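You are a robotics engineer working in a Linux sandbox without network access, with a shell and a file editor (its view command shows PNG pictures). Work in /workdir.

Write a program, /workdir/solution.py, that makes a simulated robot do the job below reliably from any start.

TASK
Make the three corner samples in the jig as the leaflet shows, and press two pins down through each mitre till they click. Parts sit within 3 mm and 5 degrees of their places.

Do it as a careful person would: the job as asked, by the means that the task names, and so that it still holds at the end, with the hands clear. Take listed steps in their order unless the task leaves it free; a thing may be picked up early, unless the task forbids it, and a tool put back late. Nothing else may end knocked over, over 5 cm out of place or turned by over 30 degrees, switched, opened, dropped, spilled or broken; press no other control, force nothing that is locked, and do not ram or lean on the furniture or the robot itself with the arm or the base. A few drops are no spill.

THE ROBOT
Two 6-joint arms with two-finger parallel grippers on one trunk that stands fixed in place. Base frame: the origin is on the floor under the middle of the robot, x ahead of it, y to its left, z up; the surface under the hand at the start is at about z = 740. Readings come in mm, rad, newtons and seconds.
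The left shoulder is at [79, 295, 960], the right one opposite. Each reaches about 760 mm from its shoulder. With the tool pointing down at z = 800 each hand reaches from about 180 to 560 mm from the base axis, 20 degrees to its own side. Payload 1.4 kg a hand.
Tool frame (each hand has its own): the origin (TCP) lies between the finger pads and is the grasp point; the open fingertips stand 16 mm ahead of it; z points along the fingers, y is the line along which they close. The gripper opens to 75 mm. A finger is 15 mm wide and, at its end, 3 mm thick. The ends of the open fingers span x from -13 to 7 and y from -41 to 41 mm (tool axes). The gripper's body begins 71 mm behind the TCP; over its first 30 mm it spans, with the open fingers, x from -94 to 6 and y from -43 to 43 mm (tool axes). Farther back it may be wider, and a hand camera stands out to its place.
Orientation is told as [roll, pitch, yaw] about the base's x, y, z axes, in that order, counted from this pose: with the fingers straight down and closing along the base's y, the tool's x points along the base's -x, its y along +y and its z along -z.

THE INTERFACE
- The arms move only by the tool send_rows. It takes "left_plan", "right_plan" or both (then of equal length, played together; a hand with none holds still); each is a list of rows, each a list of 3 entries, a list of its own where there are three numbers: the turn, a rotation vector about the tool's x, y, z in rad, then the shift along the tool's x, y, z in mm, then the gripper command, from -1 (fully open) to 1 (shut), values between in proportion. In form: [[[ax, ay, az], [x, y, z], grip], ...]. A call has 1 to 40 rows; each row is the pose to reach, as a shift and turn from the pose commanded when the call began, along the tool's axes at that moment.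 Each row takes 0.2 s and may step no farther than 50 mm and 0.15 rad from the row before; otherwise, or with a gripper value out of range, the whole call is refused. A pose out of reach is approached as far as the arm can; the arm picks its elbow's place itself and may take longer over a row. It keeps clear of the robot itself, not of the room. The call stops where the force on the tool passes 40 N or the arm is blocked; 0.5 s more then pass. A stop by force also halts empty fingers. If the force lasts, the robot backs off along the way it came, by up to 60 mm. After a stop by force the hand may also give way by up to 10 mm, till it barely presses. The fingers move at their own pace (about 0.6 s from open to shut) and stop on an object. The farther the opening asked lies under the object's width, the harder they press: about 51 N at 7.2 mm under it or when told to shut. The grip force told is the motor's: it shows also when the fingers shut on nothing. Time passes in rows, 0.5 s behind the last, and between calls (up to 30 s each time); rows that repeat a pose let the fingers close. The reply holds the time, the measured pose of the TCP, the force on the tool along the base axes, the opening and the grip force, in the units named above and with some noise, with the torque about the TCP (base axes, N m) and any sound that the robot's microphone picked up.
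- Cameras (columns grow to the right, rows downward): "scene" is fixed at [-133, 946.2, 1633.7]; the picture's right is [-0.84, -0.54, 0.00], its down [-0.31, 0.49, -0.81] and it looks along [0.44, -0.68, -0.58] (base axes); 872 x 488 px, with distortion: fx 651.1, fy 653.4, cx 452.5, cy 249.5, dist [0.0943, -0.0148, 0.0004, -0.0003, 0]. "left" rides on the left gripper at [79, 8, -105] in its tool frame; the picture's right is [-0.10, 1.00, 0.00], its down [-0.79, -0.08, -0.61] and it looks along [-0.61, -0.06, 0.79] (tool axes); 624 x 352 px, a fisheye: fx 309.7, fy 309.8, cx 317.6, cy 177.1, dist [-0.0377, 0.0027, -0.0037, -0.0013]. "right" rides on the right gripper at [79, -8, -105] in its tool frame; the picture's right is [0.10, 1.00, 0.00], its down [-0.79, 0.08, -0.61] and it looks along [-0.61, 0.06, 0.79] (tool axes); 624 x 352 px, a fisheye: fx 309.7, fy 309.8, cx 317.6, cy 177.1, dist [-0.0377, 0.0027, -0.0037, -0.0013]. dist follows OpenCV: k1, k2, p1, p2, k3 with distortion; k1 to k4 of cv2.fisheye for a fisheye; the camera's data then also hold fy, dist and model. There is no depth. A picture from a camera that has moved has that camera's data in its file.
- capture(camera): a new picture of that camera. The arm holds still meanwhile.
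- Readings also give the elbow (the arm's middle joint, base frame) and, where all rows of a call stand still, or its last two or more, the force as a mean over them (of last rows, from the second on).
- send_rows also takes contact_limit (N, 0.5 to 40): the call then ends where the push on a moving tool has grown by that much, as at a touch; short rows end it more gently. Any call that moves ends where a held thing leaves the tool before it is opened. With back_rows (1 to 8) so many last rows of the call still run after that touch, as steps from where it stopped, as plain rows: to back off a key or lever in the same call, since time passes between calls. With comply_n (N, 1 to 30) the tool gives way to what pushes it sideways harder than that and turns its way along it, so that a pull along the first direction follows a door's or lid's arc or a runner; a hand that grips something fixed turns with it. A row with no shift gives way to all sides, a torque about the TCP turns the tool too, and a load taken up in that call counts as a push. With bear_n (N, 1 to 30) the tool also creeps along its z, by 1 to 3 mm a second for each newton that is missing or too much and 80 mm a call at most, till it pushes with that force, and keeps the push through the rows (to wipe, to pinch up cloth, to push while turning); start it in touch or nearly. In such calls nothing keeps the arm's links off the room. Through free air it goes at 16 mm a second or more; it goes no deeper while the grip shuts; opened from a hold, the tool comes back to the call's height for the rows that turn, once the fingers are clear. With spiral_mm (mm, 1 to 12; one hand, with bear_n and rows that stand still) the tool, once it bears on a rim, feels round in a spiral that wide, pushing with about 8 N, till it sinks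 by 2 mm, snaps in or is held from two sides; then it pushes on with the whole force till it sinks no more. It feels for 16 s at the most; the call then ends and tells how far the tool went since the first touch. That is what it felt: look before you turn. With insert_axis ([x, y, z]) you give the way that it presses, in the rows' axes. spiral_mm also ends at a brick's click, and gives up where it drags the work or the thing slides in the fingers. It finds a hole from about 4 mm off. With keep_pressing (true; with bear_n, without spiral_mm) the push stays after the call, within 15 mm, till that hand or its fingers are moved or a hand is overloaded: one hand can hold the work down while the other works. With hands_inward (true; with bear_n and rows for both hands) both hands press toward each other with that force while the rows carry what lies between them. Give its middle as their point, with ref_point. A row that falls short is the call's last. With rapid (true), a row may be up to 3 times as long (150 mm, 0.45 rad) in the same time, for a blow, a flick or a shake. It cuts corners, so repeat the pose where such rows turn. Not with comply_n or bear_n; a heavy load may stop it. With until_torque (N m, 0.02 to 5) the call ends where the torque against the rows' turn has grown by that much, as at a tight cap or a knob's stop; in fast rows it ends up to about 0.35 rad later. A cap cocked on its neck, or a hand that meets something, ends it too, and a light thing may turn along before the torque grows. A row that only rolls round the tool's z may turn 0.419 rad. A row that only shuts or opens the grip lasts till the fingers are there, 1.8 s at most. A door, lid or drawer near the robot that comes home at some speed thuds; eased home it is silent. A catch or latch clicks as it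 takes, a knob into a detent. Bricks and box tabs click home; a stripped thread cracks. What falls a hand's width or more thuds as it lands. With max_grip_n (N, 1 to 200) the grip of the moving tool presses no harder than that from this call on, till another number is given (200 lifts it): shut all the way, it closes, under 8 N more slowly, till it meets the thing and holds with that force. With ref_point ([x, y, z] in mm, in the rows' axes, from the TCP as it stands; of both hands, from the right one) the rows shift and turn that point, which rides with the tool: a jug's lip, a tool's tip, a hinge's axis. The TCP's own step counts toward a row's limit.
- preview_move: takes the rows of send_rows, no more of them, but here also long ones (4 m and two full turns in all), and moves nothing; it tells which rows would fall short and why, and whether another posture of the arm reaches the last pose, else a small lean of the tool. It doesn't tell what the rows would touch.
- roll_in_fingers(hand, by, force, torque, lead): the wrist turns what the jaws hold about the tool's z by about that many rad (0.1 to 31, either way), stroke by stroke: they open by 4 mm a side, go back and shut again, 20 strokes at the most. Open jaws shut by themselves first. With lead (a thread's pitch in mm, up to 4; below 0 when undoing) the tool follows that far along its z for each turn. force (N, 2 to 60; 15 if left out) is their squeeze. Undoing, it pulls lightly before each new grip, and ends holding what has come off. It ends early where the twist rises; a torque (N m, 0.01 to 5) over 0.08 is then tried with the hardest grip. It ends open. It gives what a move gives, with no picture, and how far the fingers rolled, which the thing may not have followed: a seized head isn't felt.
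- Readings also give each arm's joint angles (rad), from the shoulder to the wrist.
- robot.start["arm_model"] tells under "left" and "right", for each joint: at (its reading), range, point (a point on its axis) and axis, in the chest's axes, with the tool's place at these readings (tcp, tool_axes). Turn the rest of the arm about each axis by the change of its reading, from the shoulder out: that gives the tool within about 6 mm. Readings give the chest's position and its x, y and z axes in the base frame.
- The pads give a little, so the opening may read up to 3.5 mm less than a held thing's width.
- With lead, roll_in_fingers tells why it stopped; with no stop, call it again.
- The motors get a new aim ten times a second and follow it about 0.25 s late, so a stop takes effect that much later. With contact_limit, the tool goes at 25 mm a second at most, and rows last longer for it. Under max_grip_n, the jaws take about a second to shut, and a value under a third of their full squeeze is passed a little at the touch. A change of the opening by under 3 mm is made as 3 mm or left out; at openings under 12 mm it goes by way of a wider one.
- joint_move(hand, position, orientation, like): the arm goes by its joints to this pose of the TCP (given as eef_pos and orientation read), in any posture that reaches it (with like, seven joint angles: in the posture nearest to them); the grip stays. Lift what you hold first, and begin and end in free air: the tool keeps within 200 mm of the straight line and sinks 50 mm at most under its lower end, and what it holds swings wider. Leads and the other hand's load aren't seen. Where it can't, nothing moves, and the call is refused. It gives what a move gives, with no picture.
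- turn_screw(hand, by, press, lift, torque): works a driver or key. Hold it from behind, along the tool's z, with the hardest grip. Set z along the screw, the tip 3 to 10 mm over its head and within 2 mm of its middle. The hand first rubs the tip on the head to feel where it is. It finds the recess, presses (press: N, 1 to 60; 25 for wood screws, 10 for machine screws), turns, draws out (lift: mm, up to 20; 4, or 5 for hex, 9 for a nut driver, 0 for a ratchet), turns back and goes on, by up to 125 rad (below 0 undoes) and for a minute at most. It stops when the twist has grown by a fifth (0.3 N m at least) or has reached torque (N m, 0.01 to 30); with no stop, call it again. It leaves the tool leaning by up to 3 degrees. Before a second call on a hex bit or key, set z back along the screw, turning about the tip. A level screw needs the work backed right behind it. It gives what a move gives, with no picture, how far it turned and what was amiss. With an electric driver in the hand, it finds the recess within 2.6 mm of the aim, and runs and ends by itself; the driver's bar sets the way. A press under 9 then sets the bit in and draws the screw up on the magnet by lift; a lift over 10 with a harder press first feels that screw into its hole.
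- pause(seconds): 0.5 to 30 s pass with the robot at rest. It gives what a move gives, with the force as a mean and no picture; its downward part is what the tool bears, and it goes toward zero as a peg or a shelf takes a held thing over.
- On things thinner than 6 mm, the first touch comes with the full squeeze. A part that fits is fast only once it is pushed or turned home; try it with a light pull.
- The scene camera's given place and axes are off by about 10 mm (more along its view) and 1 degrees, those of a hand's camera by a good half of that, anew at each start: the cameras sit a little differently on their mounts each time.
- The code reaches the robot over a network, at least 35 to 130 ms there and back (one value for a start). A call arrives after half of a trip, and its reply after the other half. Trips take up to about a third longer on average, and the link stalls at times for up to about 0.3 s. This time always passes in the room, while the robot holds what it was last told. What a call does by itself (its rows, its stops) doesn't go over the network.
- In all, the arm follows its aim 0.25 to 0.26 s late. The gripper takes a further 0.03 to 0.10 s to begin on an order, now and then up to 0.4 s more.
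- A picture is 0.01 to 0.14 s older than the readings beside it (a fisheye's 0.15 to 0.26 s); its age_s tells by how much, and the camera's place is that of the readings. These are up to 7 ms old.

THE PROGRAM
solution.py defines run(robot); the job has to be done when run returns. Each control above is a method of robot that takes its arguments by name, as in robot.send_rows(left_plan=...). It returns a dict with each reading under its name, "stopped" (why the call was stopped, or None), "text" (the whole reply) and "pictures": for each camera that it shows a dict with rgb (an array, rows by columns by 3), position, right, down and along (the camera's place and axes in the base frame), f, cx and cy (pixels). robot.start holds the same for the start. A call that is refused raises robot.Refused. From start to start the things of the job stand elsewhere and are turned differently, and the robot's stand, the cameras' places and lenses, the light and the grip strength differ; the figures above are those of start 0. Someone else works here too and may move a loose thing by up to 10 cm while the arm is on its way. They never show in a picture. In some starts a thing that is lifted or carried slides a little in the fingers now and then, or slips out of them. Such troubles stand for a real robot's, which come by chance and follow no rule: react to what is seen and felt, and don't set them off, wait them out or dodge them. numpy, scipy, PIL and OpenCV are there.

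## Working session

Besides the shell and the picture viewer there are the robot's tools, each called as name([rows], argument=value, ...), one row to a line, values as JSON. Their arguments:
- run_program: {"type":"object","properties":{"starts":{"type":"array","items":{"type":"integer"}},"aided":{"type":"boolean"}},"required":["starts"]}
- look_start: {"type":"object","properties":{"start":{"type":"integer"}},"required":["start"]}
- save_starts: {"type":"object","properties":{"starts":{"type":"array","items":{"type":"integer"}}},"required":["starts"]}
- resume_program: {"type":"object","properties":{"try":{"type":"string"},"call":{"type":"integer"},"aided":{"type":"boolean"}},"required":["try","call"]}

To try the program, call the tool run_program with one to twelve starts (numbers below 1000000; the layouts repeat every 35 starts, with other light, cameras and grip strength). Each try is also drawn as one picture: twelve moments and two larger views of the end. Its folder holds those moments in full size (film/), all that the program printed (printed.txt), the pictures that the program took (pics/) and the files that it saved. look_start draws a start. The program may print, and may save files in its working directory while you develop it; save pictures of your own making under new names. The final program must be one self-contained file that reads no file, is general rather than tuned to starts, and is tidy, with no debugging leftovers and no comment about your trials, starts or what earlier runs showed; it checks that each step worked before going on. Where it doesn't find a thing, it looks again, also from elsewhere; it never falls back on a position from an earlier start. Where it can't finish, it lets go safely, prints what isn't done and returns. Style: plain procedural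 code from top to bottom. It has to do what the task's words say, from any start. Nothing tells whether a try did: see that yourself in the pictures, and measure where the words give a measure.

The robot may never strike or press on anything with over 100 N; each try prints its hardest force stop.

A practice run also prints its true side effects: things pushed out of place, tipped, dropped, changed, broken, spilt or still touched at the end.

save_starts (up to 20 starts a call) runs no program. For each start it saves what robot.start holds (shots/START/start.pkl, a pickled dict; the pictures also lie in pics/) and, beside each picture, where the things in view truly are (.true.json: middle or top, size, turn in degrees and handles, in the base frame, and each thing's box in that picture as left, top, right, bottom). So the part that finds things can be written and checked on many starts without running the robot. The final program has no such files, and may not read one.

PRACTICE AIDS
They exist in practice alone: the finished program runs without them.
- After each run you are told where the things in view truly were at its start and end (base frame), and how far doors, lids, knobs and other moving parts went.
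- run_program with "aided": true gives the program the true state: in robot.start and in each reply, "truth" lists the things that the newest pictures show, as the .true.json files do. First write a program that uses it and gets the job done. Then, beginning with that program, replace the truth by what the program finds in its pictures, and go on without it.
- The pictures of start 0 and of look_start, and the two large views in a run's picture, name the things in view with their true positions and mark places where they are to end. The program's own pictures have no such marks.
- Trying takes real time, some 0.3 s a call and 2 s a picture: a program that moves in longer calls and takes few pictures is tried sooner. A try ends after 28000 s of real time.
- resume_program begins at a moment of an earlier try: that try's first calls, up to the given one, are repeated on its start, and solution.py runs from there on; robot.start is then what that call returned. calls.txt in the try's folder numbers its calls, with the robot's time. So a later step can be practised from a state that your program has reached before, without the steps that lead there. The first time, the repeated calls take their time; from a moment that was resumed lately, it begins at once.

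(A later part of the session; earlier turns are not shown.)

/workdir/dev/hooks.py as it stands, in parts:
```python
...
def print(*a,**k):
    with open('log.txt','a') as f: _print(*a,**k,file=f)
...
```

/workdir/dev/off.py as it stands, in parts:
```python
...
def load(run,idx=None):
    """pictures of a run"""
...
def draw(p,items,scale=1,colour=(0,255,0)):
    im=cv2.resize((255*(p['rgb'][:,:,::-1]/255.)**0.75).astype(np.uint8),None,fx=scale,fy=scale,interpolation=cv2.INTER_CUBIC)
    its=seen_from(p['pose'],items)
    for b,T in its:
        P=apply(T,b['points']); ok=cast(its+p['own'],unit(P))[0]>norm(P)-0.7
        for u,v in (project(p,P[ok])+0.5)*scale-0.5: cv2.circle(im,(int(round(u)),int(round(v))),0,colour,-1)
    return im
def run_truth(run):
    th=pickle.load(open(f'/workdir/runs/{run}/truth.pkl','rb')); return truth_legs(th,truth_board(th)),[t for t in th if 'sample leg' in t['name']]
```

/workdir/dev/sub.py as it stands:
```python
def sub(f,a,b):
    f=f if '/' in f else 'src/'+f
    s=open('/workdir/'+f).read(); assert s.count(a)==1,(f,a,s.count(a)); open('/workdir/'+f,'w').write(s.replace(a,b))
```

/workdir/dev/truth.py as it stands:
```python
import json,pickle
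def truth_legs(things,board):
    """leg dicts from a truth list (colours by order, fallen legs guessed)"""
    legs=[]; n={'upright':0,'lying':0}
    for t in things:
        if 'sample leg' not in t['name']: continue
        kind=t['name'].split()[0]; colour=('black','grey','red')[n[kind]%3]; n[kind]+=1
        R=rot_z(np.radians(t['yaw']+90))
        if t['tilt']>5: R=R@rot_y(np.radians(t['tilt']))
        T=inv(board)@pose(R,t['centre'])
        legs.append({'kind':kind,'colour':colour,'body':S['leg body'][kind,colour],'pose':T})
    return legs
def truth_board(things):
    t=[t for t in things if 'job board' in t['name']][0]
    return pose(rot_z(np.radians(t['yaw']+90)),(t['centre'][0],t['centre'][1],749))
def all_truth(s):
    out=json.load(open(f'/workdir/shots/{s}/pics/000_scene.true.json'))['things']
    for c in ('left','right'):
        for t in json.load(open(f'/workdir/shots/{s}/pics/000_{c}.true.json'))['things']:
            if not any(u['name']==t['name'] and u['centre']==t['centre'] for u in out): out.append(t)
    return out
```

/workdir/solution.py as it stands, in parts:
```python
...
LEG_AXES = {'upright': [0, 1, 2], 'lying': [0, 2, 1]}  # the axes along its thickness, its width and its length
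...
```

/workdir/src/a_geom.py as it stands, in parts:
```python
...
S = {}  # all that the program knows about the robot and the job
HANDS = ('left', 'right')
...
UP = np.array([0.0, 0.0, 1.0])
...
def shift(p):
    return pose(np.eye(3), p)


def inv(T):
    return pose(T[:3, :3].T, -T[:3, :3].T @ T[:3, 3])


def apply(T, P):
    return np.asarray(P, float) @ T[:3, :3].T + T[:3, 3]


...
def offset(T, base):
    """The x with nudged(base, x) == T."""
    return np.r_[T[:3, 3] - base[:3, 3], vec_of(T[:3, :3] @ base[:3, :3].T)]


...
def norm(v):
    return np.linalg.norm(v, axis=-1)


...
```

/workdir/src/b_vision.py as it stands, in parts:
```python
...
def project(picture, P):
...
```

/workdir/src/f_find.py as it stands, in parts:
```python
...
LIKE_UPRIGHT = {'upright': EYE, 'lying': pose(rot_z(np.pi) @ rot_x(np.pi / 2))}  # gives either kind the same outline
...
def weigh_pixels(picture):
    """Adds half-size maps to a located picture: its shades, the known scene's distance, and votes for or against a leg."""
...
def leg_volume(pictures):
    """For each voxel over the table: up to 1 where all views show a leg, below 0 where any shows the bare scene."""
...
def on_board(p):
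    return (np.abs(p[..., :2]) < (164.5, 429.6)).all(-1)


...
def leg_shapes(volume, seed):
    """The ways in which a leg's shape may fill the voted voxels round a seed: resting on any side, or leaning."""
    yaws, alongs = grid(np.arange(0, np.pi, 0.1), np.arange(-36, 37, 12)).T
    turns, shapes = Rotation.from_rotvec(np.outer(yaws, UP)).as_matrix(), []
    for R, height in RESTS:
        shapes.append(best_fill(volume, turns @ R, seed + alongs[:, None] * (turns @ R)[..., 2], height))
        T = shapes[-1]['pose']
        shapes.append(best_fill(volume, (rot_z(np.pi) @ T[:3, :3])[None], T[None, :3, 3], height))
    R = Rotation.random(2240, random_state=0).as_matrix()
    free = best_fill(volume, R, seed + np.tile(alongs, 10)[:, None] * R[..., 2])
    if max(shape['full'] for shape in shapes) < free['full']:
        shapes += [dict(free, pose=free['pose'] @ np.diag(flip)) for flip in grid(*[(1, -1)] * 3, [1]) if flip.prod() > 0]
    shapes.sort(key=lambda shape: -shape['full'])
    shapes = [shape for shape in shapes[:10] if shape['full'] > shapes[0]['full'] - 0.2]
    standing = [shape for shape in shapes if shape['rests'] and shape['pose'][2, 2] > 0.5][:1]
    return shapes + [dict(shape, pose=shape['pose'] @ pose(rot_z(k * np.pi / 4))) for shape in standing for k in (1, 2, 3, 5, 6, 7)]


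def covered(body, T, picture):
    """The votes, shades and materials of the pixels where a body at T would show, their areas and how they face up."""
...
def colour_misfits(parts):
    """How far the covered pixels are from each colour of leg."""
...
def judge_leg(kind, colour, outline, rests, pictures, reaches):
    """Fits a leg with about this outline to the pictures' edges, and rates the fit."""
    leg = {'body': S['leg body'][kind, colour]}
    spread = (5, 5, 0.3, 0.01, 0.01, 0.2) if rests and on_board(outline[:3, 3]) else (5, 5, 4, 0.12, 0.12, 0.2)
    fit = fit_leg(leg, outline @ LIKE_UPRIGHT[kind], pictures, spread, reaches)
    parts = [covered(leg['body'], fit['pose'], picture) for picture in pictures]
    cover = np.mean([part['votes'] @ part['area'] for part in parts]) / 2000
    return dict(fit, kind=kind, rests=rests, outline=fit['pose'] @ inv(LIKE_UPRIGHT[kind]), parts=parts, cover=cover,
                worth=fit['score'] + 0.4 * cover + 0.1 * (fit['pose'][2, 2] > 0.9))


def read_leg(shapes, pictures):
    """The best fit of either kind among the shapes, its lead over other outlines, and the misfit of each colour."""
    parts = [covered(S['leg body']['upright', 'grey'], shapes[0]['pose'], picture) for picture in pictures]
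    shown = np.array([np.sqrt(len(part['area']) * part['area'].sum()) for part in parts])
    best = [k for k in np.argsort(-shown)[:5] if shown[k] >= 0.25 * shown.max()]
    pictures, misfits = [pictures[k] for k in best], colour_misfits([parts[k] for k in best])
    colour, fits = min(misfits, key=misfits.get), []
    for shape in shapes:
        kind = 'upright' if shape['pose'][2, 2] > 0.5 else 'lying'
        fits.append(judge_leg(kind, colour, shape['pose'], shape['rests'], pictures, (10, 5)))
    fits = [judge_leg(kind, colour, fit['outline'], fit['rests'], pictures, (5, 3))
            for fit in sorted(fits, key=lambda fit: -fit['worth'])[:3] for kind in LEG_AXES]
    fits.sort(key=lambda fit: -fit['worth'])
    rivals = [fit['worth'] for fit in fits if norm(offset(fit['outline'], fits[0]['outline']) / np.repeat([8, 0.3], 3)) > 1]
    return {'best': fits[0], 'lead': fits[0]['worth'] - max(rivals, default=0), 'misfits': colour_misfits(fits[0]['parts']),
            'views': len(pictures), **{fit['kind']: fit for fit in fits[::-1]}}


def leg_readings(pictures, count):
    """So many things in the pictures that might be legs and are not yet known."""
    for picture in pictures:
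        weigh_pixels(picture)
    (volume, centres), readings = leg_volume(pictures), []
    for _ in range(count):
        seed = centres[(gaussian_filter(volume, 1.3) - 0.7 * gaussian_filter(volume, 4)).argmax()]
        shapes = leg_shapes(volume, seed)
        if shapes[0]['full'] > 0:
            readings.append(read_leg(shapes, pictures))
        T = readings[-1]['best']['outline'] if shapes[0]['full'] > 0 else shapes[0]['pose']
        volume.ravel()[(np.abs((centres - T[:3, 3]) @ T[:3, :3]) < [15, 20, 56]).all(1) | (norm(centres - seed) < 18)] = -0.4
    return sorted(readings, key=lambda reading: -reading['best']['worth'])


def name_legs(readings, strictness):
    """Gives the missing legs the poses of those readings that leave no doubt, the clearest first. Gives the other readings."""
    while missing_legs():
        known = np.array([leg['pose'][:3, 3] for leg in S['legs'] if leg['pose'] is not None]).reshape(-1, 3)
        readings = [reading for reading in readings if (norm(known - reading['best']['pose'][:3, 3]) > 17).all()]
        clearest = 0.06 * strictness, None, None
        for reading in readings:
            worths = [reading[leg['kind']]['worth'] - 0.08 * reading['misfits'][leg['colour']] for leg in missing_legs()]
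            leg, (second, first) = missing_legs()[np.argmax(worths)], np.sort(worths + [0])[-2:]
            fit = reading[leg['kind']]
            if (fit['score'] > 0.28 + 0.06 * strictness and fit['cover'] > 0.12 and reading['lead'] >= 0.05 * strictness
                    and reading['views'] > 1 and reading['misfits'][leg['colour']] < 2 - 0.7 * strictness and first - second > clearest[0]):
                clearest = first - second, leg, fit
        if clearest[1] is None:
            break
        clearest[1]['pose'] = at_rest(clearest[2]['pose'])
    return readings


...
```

```bash
cd /workdir && cat > t31.py <<'E'
exec(open('dev/off.py').read())
ims=[]
for a in sys.argv[1:]:
    run,k=a.split(':'); run=glob.glob('runs/'+run)[0][5:]; pics=load(run,range(3,19)); l=S['legs'][int(k)]; T=pickle.load(open('runs/'+run+'/found.pkl','rb'))[int(k)]
    for h in HANDS: S[h]={}
    for p in pics: weigh_pixels(p)
    row=[]
    for p in sorted(pics,key=lambda p:-np.sqrt(len(covered(l['body'],T,p)['area'])*covered(l['body'],T,p)['area'].sum()))[:6]:
        Q=apply(inv(p['pose']),T[:3,3]); uv=project(p,Q); h=int(310*62/norm(Q))
        row+=[cv2.resize(cv2.getRectSubPix(draw(p,[(l['body'],T)],2),(4*h,4*h),tuple(uv*2))[::-1,::-1],(240,240),interpolation=cv2.INTER_CUBIC)]
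    ims.append(np.hstack(row)); print(a,T[2,:3])
cv2.imwrite('v/a.png',np.vstack(ims))
E
python t31.py 021_start71:1 021_start91:2 021_start97:3 021_start101:0
```

```text
021_start71:1 [0.65 0.01 0.76]
021_start91:2 [-0.35 -0.92  0.18]
021_start97:3 [ 0.99 -0.11 -0.02]
021_start101:0 [-0.94  0.33  0.06]
```

View /workdir/v/a.png

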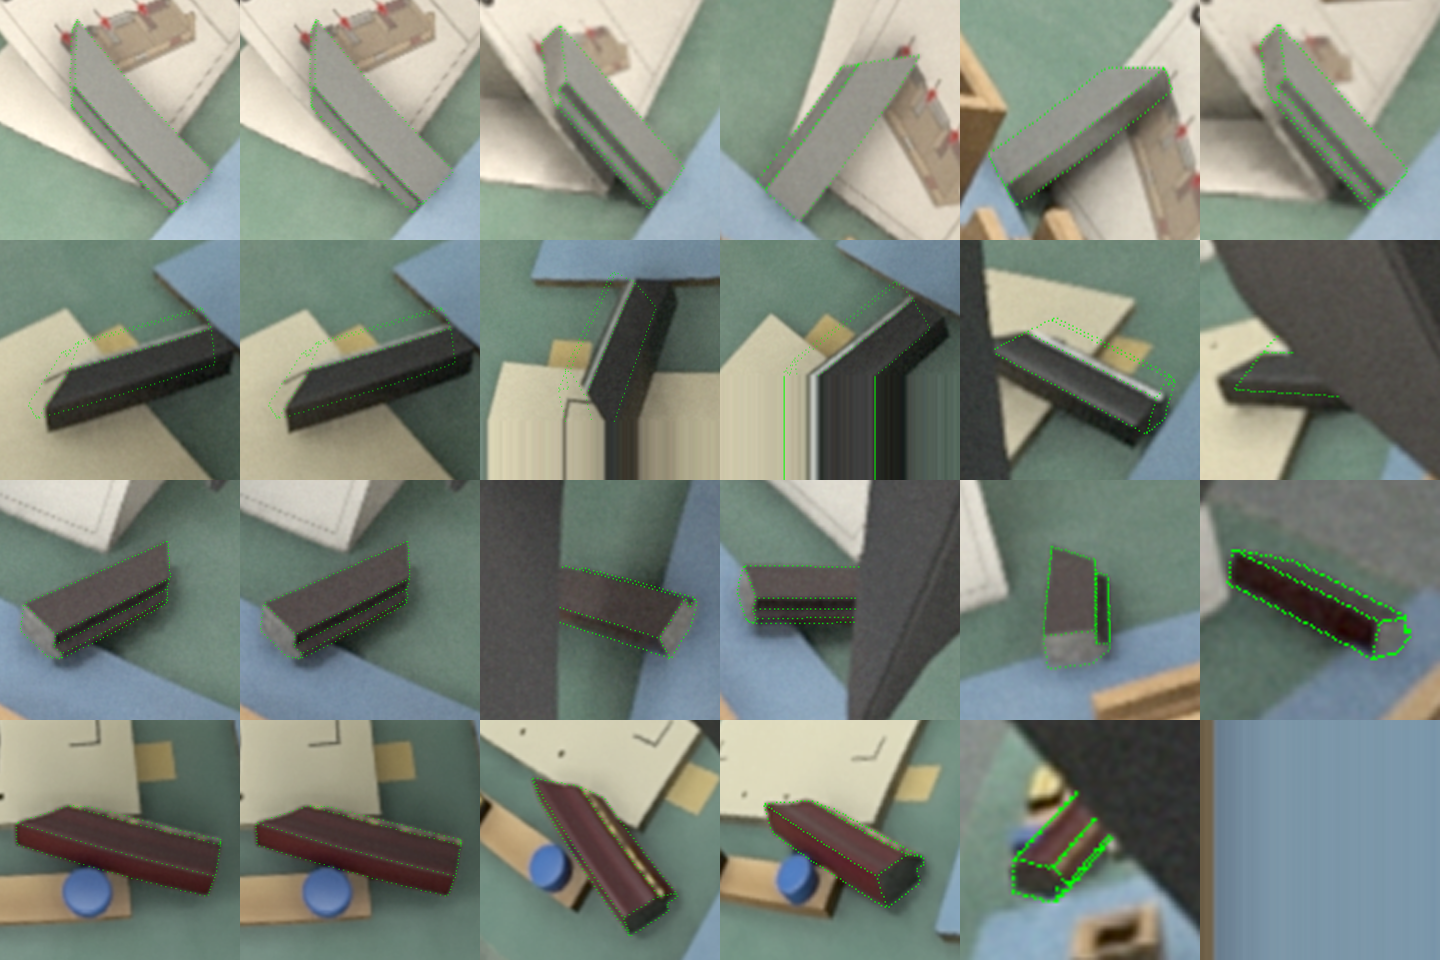

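```bash
cd /workdir && python - <<'E'
exec(open('dev/sub.py').read())
sub('f_find.py',"    if max(shape['full'] for shape in shapes) < free['full']:","    if max(shape['full'] for shape in shapes) < free['full'] + 0.1 * ~on_board(seed):")
sub('f_find.py',"""            if (fit['score'] > 0.28 + 0.06 * strictness and fit['cover'] > 0.12 and reading['lead'] >= 0.05 * strictness
                    and reading['views'] > 1 and reading['misfits'][leg['colour']] < 2 - 0.7 * strictness and first - second > clearest[0]):
""","""            clear = fit['score'] > 0.28 + 0.07 * strictness and fit['cover'] > 0.12 and reading['lead'] >= 0.05 * strictness
            fitting = reading['misfits'][leg['colour']] < 2 - 0.7 * strictness and reading['best']['worth'] - fit['worth'] < 0.2 - 0.15 * strictness
            if clear and fitting and reading['views'] > 1 and first - second > clearest[0]:
""")
E
python t27.py 021_start{91,72,85} > tmp/o1 & python t27.py 021_start{97,101,71} > tmp/o2; wait; cat tmp/o1 tmp/o2 | cut -c1-100
```

```text
91 10 ru:0.9/2 gu:0.5/1 bu:-- rl:0.8/0 gl:0.9/0 bl*:0.1/180 11s [[238. -95.] 0.20 0.15 lead 0.01 v4 
91 16 ru:0.9/2 gu:0.5/1 bu*:12.2/69 rl:0.8/0 gl:0.9/0 bl*:0.1/180 9s [[ 86. 488.] 0.37 0.48 lead 0.0
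72 10 ru:0.6/2 gu:0.7/1 bu*:0.1/0 rl:0.6/0 gl:0.1/0 bl:-- 12s [[ 204. -367.] 0.54 0.41 lead 0.04 v3 
72 16 ru:0.6/2 gu:0.7/1 bu*:0.1/0 rl:0.6/0 gl:0.1/0 bl*:0.1/180 8s [[ 195. -367.] 0.55 0.57 lead 0.0
85 10 ru:1.1/2 gu:0.8/2 bu:0.5/0 rl:-- gl:0.4/0 bl:0.9/0 9s [[ 219. -332.] 0.36 0.30 lead 0.02 v4 k-
85 16 ru:1.1/2 gu:0.8/2 bu:0.5/0 rl*:0.6/0 gl:0.4/0 bl:0.9/0 7s [[ 218. -332.] 0.41 0.52 lead 0.06 v
97 10 ru:0.9/2 gu:0.4/1 bu:0.2/1 rl*:1.6/177 gl:0.7/0 bl:0.8/0 11s [[-159. -364.] 0.43 0.44 lead 0.1
101 10 ru*:0.6/19 gu*:0.8/180 bu:0.1/1 rl*:0.4/0 gl:0.9/0 bl:0.3/0 11s [[223. 293.] 0.47 0.26 lead 0
71 10 ru:0.8/0 gu:-- bu:0.4/1 rl:0.6/0 gl:0.5/0 bl:0.2/0 13s [[ 261. -150.] 0.17 0.25 lead 0.05 v3 k
71 16 ru:0.8/0 gu:-- bu:0.4/1 rl:0.6/0 gl:0.5/0 bl:0.2/0 7s [[202. 158.] 0.35 0.50 lead 0.21 v5 k0.1
71 16 ru:0.8/0 gu*:1.3/82 bu:0.4/1 rl:0.6/0 gl:0.5/0 bl:0.2/0 7s [[202. 158.] 0.35 0.50 lead 0.21 v5
```

```bash
cd /workdir && cat > t32.py <<'E'
exec(open('dev/off.py').read())
run='021_start91'; pics=load(run,range(3,19)); legs,th=run_truth(run)
for h in HANDS: S[h]={'holds':None}
for l,T in zip(S['legs'],pickle.load(open('runs/'+run+'/found.pkl','rb'))): l['pose']=T
S['legs'][2]['pose']=None
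for p in pics: weigh_pixels(p)
V,c=leg_volume(pics); seed=c[(gaussian_filter(V, 1.3) - 0.7 * gaussian_filter(V, 4)).argmax()]; print(seed)
sh=leg_shapes(V,seed)
for s in sh: print(s['pose'][:3,3],s['pose'][2,:3],'%.2f'%s['full'],s['rests'])
_j=judge_leg
def judge_leg(*a):
    f=_j(*a); print(f['kind'],f['outline'][:3,3],f['outline'][2,:3],'%.2f %.2f'%(f['score'],f['cover'])); return f
r=read_leg(sh,pics); print(legs[0]['pose'])
E
python t32.py
```

```text
[ 80. 450.   8.]
[ 87.67 468.91   6.  ] [ 0. -1.  0.] 0.75 True
[ 92.43 490.42   6.  ] [ 0. -1.  0.] 0.74 True
[ 96.15 485.05   0.  ] [-1.  0.  0.] 0.73 True
[ 84.72 491.03   6.  ] [0. 1. 0.] 0.73 True
[ 93.84 472.68   0.  ] [1. 0. 0.] 0.72 True
[ 87.86 484.6    0.  ] [1. 0. 0.] 0.72 True
[ 86.58 474.68   0.  ] [-1.  0.  0.] 0.72 True
[ 82.87 480.6    6.  ] [0. 1. 0.] 0.71 True
[ 80.65 471.16  12.34] [-0.68 -0.71 -0.18] 0.68 False
[ 80.65 471.16  12.34] [-0.68  0.71  0.18] 0.68 False
lying [ 84.42 470.     7.96] [-0.07 -0.99 -0.1 ] 0.30 0.52
lying [ 94.51 486.52   3.35] [-0.04 -1.   -0.05] 0.20 0.52
lying [ 94.42 485.07   2.33] [-0.99  0.07  0.1 ] 0.32 0.56
lying [ 85.97 488.44   3.83] [-0.08  0.98  0.16] 0.43 0.48
lying [ 92.3  477.26   3.81] [ 1.    0.02 -0.1 ] 0.36 0.51
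lying [ 88.57 483.31   1.02] [ 0.98 -0.19  0.1 ] 0.20 0.51
lying [ 83.51 471.37   2.18] [-0.99 -0.16 -0.04] 0.24 0.46
lying [ 87.89 485.57   2.29] [ 0.13  0.98 -0.13] 0.36 0.48
lying [ 79.09 470.06  16.1 ] [-0.69 -0.69 -0.21] 0.25 0.36
lying [ 82.41 473.71  13.98] [-0.72  0.65  0.23] 0.22 0.30
upright [ 87.98 487.04   2.5 ] [-0.14  0.98  0.16] 0.34 0.50
lying [ 85.84 487.88   3.92] [-0.09  0.98  0.18] 0.37 0.48
upright [ 87.09 487.64   2.64] [ 0.1   0.98 -0.16] 0.35 0.45
lying [ 88.99 486.84   1.51] [ 0.14  0.98 -0.15] 0.33 0.47
upright [ 91.67 478.47   4.64] [ 0.99  0.02 -0.12] 0.27 0.50
lying [ 90.91 477.57   6.22] [ 0.99 -0.01 -0.12] 0.30 0.49
[[  0.02  -1.     0.09  91.  ]
 [  0.17   0.09   0.98 487.  ]
 [ -0.98   0.     0.17   9.  ]
 [  0.     0.     0.     1.  ]]
```

```bash
cd /workdir && python - <<'E'
exec(open('dev/sub.py').read())
sub('f_find.py',"""        fits.append(judge_leg(kind, colour, shape['pose'], shape['rests'], pictures, (10, 5)))
""","""        propped = shape['rests'] and not on_board(shape['pose'][:3, 3])
        fits += [judge_leg(kind, colour, shift(lift * UP) @ shape['pose'], shape['rests'], pictures, (10, 5))
                 for lift in (0, 8)[:1 + propped]]
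""")
sub('f_find.py',"reading['lead'] >= 0.05 * strictness","reading['lead'] >= 0.06 * strictness")
sub('f_find.py',"            for fit in sorted(fits, key=lambda fit: -fit['worth'])[:3] for kind in LEG_AXES]","            for fit in sorted(fits, key=lambda fit: -fit['worth'])[:4] for kind in LEG_AXES]")
E
python t32.py | tail -13
```

```text
lying [ 82.41 473.71  13.98] [-0.72  0.65  0.23] 0.22 0.30
upright [ 87.98 487.04   2.5 ] [-0.14  0.98  0.16] 0.34 0.50
lying [ 85.84 487.88   3.92] [-0.09  0.98  0.18] 0.37 0.48
upright [ 87.88 487.16   2.65] [-0.14  0.98  0.16] 0.34 0.50
lying [ 85.77 487.94   4.02] [-0.09  0.98  0.18] 0.37 0.48
upright [ 87.09 487.64   2.64] [ 0.1   0.98 -0.16] 0.35 0.45
lying [ 88.99 486.84   1.51] [ 0.14  0.98 -0.15] 0.33 0.47
upright [ 87.16 486.04   2.01] [ 0.09  0.99 -0.13] 0.32 0.47
lying [ 88.76 485.38   1.27] [ 0.14  0.98 -0.13] 0.30 0.48
[[  0.02  -1.     0.09  91.  ]
 [  0.17   0.09   0.98 487.  ]
 [ -0.98   0.     0.17   9.  ]
 [  0.     0.     0.     1.  ]]
```

```bash
cd /workdir && cat >> t32.py <<'E'
print('true')
parts = [covered(S['leg body']['upright', 'grey'], sh[0]['pose'], picture) for picture in pics]
shown = np.array([np.sqrt(len(part['area']) * part['area'].sum()) for part in parts]); print(shown); P=[pics[k] for k in np.argsort(-shown)[:5]]
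for k in LEG_AXES: judge_leg(k,'black',legs[0]['pose'],False,P,(5,3))
for k in LEG_AXES: judge_leg(k,'black',shift((0,0,8))@sh[2]['pose'],False,P,(10,5))
E
python t32.py | tail -7
```

```text
 [  0.     0.     0.     1.  ]]
true
[ 706.17  151.31    0.    993.11    0.      0.      0.      0.      0.      0.      0.      0.    728.83    0.   1185.21 1188.26]
upright [ 90.92 487.     9.27] [-0.98 -0.03  0.17] 0.40 0.53
lying [ 91.23 486.91   8.31] [-0.99 -0.01  0.17] 0.34 0.54
upright [ 91.65 486.52   8.11] [-0.99 -0.02  0.16] 0.43 0.54
lying [ 92.31 485.99   5.85] [-0.99  0.04  0.14] 0.34 0.56
```

```bash
cd /workdir && python - <<'E'
exec(open('dev/sub.py').read())
s=open('src/f_find.py').read(); a=s.index("    colour, fits = min(misfits"); b=s.index("def leg_readings")
s=s[:a]+'''    colour, fits, outlines = min(misfits, key=misfits.get), [], []
    for shape in shapes:
        kinds = [kind for kind in LEG_AXES if (shape['pose'] @ LIKE_UPRIGHT[kind])[2, 2] > 0.9] or LEG_AXES
        lifts = (0, 8) if shape['rests'] and not on_board(shape['pose'][:3, 3]) else (0,)
        fits += [judge_leg(kind, colour, shift(lift * UP) @ shape['pose'], shape['rests'], pictures, (10, 5))
                 for kind in kinds for lift in lifts]
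    for fit in sorted(fits, key=lambda fit: -fit['worth']):
        if all(unlike(fit, other) for other in outlines):
            outlines.append(fit)
    fits = [judge_leg(kind, colour, fit['outline'], fit['rests'], pictures, (5, 3)) for fit in outlines[:3] for kind in LEG_AXES]
    fits.sort(key=lambda fit: -fit['worth'])
    return {'best': fits[0], 'lead': fits[0]['worth'] - max([fit['worth'] for fit in fits if unlike(fit, fits[0])], default=0),
            'misfits': colour_misfits(fits[0]['parts']), 'views': len(pictures), **{fit['kind']: fit for fit in fits[::-1]}}


'''+s[b:]
s=s.replace("def read_leg(","""def unlike(fit, other):
    return norm(offset(fit['outline'], other['outline']) / np.repeat([6, 0.3], 3)) > 1


def read_leg(""").replace("0.4 * cover","0.5 * cover")
open('src/f_find.py','w').write(s)
E
python t27.py 021_start{71,72,77,78,83,85} > tmp/o1 & python t27.py 021_start{89,91,95,97,101,104} > tmp/o2; wait; cat tmp/o1 tmp/o2 | cut -c1-140
```

```text
71 10 ru:0.8/0 gu:-- bu:0.4/1 rl:0.6/0 gl:0.5/0 bl:0.2/0 18s [[ 261. -150.] 0.17 0.25 lead 0.05 v3 k-0.07 [0.9 3.5 3.6]]
71 16 ru:0.8/0 gu*:1.4/82 bu:0.4/1 rl:0.6/0 gl:0.5/0 bl:0.2/0 14s [[202. 158.] 0.36 0.49 lead 0.22 v5 k0.14 [3.2 0.  2.8]]
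72 10 ru:0.6/2 gu:0.7/1 bu*:0.1/0 rl:0.6/0 gl:0.1/0 bl:-- 16s [[ 204. -367.] 0.54 0.41 lead 0.05 v3 k-0.11 [2.1 2.5 0. ]]
72 16 ru:0.6/2 gu:0.7/1 bu*:0.1/0 rl:0.6/0 gl:0.1/0 bl*:0.1/180 13s [[ 195. -367.] 0.55 0.57 lead 0.08 v5 k-0.16 [2.2 3.  0. ]]
77 10 ru:-- gu:0.4/1 bu:0.2/0 rl:0.4/0 gl:0.5/1 bl:0.7/0 14s [[158. 125.] 0.31 0.38 lead 0.13 v5 k0.13 [0.3 3.  1.7]]
77 16 ru:0.9/2 gu:0.4/1 bu:0.2/0 rl:0.4/0 gl:0.5/1 bl:0.7/0 11s [[159. 125.] 0.42 0.33 lead 0.33 v5 k0.32 [0.  3.9 2. ]]
78 10 ru:0.5/0 gu:0.8/0 bu:0.6/0 rl*:0.9/0 gl:-- bl:0.6/1 14s [[ -32. -374.] 0.47 0.81 lead 0.01 v2 k-0.10 [4.1 0.  3.8]]
78 16 ru:0.5/0 gu:0.8/0 bu:0.6/0 rl*:0.9/0 gl:-- bl:0.6/1 10s [[ -32. -374.] 0.47 0.81 lead 0.01 v2 k-0.10 [4.1 0.  3.7]]
78 16 ru:0.5/0 gu:0.8/0 bu:0.6/0 rl*:0.9/0 gl:-- bl:0.6/1 10s [[ -32. -374.] 0.47 0.81 lead 0.01 v2 k-0.10 [4.1 0.  3.7]]
83 10 ru:0.2/0 gu:0.3/1 bu:0.8/6 rl:0.8/0 gl:0.2/0 bl*:0.5/180 14s [[-134.   64.] 0.48 0.57 lead 0.17 v5 k-0.14 [3.5 0.  2.6]]
85 10 ru:1.1/2 gu:0.8/2 bu:0.5/0 rl:-- gl:0.4/0 bl:0.9/0 16s [[ 219. -332.] 0.36 0.30 lead 0.01 v4 k-0.01 [0.  7.6 6.9]]
85 16 ru:1.1/2 gu:0.8/2 bu:0.5/0 rl*:0.6/0 gl:0.4/0 bl:0.9/0 12s [[ 217. -332.] 0.41 0.52 lead 0.07 v5 k-0.15 [0.  8.  7.3]]
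89 10 ru:0.1/0 gu:0.6/0 bu:0.6/1 rl*:0.6/0 gl:0.7/1 bl:1.1/0 13s [[-107. -248.] 0.54 0.80 lead 0.16 v5 k-0.13 [3.3 0.  2.5]]
91 10 ru:0.9/2 gu:0.5/1 bu:-- rl:0.8/0 gl:0.9/0 bl*:0.1/180 13s [[228. -87.] 0.29 0.17 lead 0.11 v4 k0.11 [1.1 3.3 3.5]]
91 16 ru:0.9/2 gu:0.5/1 bu:-- rl:0.8/0 gl:0.9/0 bl*:0.1/180 13s [[ 86. 488.] 0.37 0.48 lead 0.04 v5 k-0.04 [1.6 3.6 0.4]]
91 16 ru:0.9/2 gu:0.5/1 bu*:0.2/2 rl:0.8/0 gl:0.9/0 bl*:0.1/180 13s [[ 86. 488.] 0.37 0.48 lead 0.04 v5 k-0.04 [1.6 3.6 0.4]]
95 10 ru:0.7/1 gu:0.2/1 bu*:0.4/1 rl:0.4/1 gl:0.4/0 bl:-- 16s [[ 138. -382.] 0.50 0.51 lead 0.02 v4 k-0.09 [2.6 2.7 0. ]]
95 16 ru:0.7/1 gu:0.2/1 bu*:0.4/1 rl:0.4/1 gl:0.4/0 bl:0.3/0 11s [[ 138. -382.] 0.55 0.75 lead 0.10 v5 k-0.14 [2.3 3.3 0. ]]
97 10 ru:0.9/2 gu:0.4/1 bu:0.2/1 rl*:1.6/177 gl:0.7/0 bl:0.8/0 15s [[-159. -364.] 0.43 0.44 lead 0.11 v3 k-0.07 [2.9 0.  2.1]]
101 10 ru*:0.6/19 gu*:0.8/180 bu:0.1/1 rl*:0.4/0 gl:0.9/0 bl:0.3/0 16s [[223. 293.] 0.47 0.25 lead 0.19 v3 k0.08 [3.  0.  2.5]]
104 10 ru:0.4/0 gu:0.5/0 bu:0.5/2 rl:1.1/0 gl:0.7/1 bl*:0.4/180 13s [[-131. -391.] 0.54 0.79 lead 0.15 v3 k-0.11 [2.8 0.5 1.5]]
```

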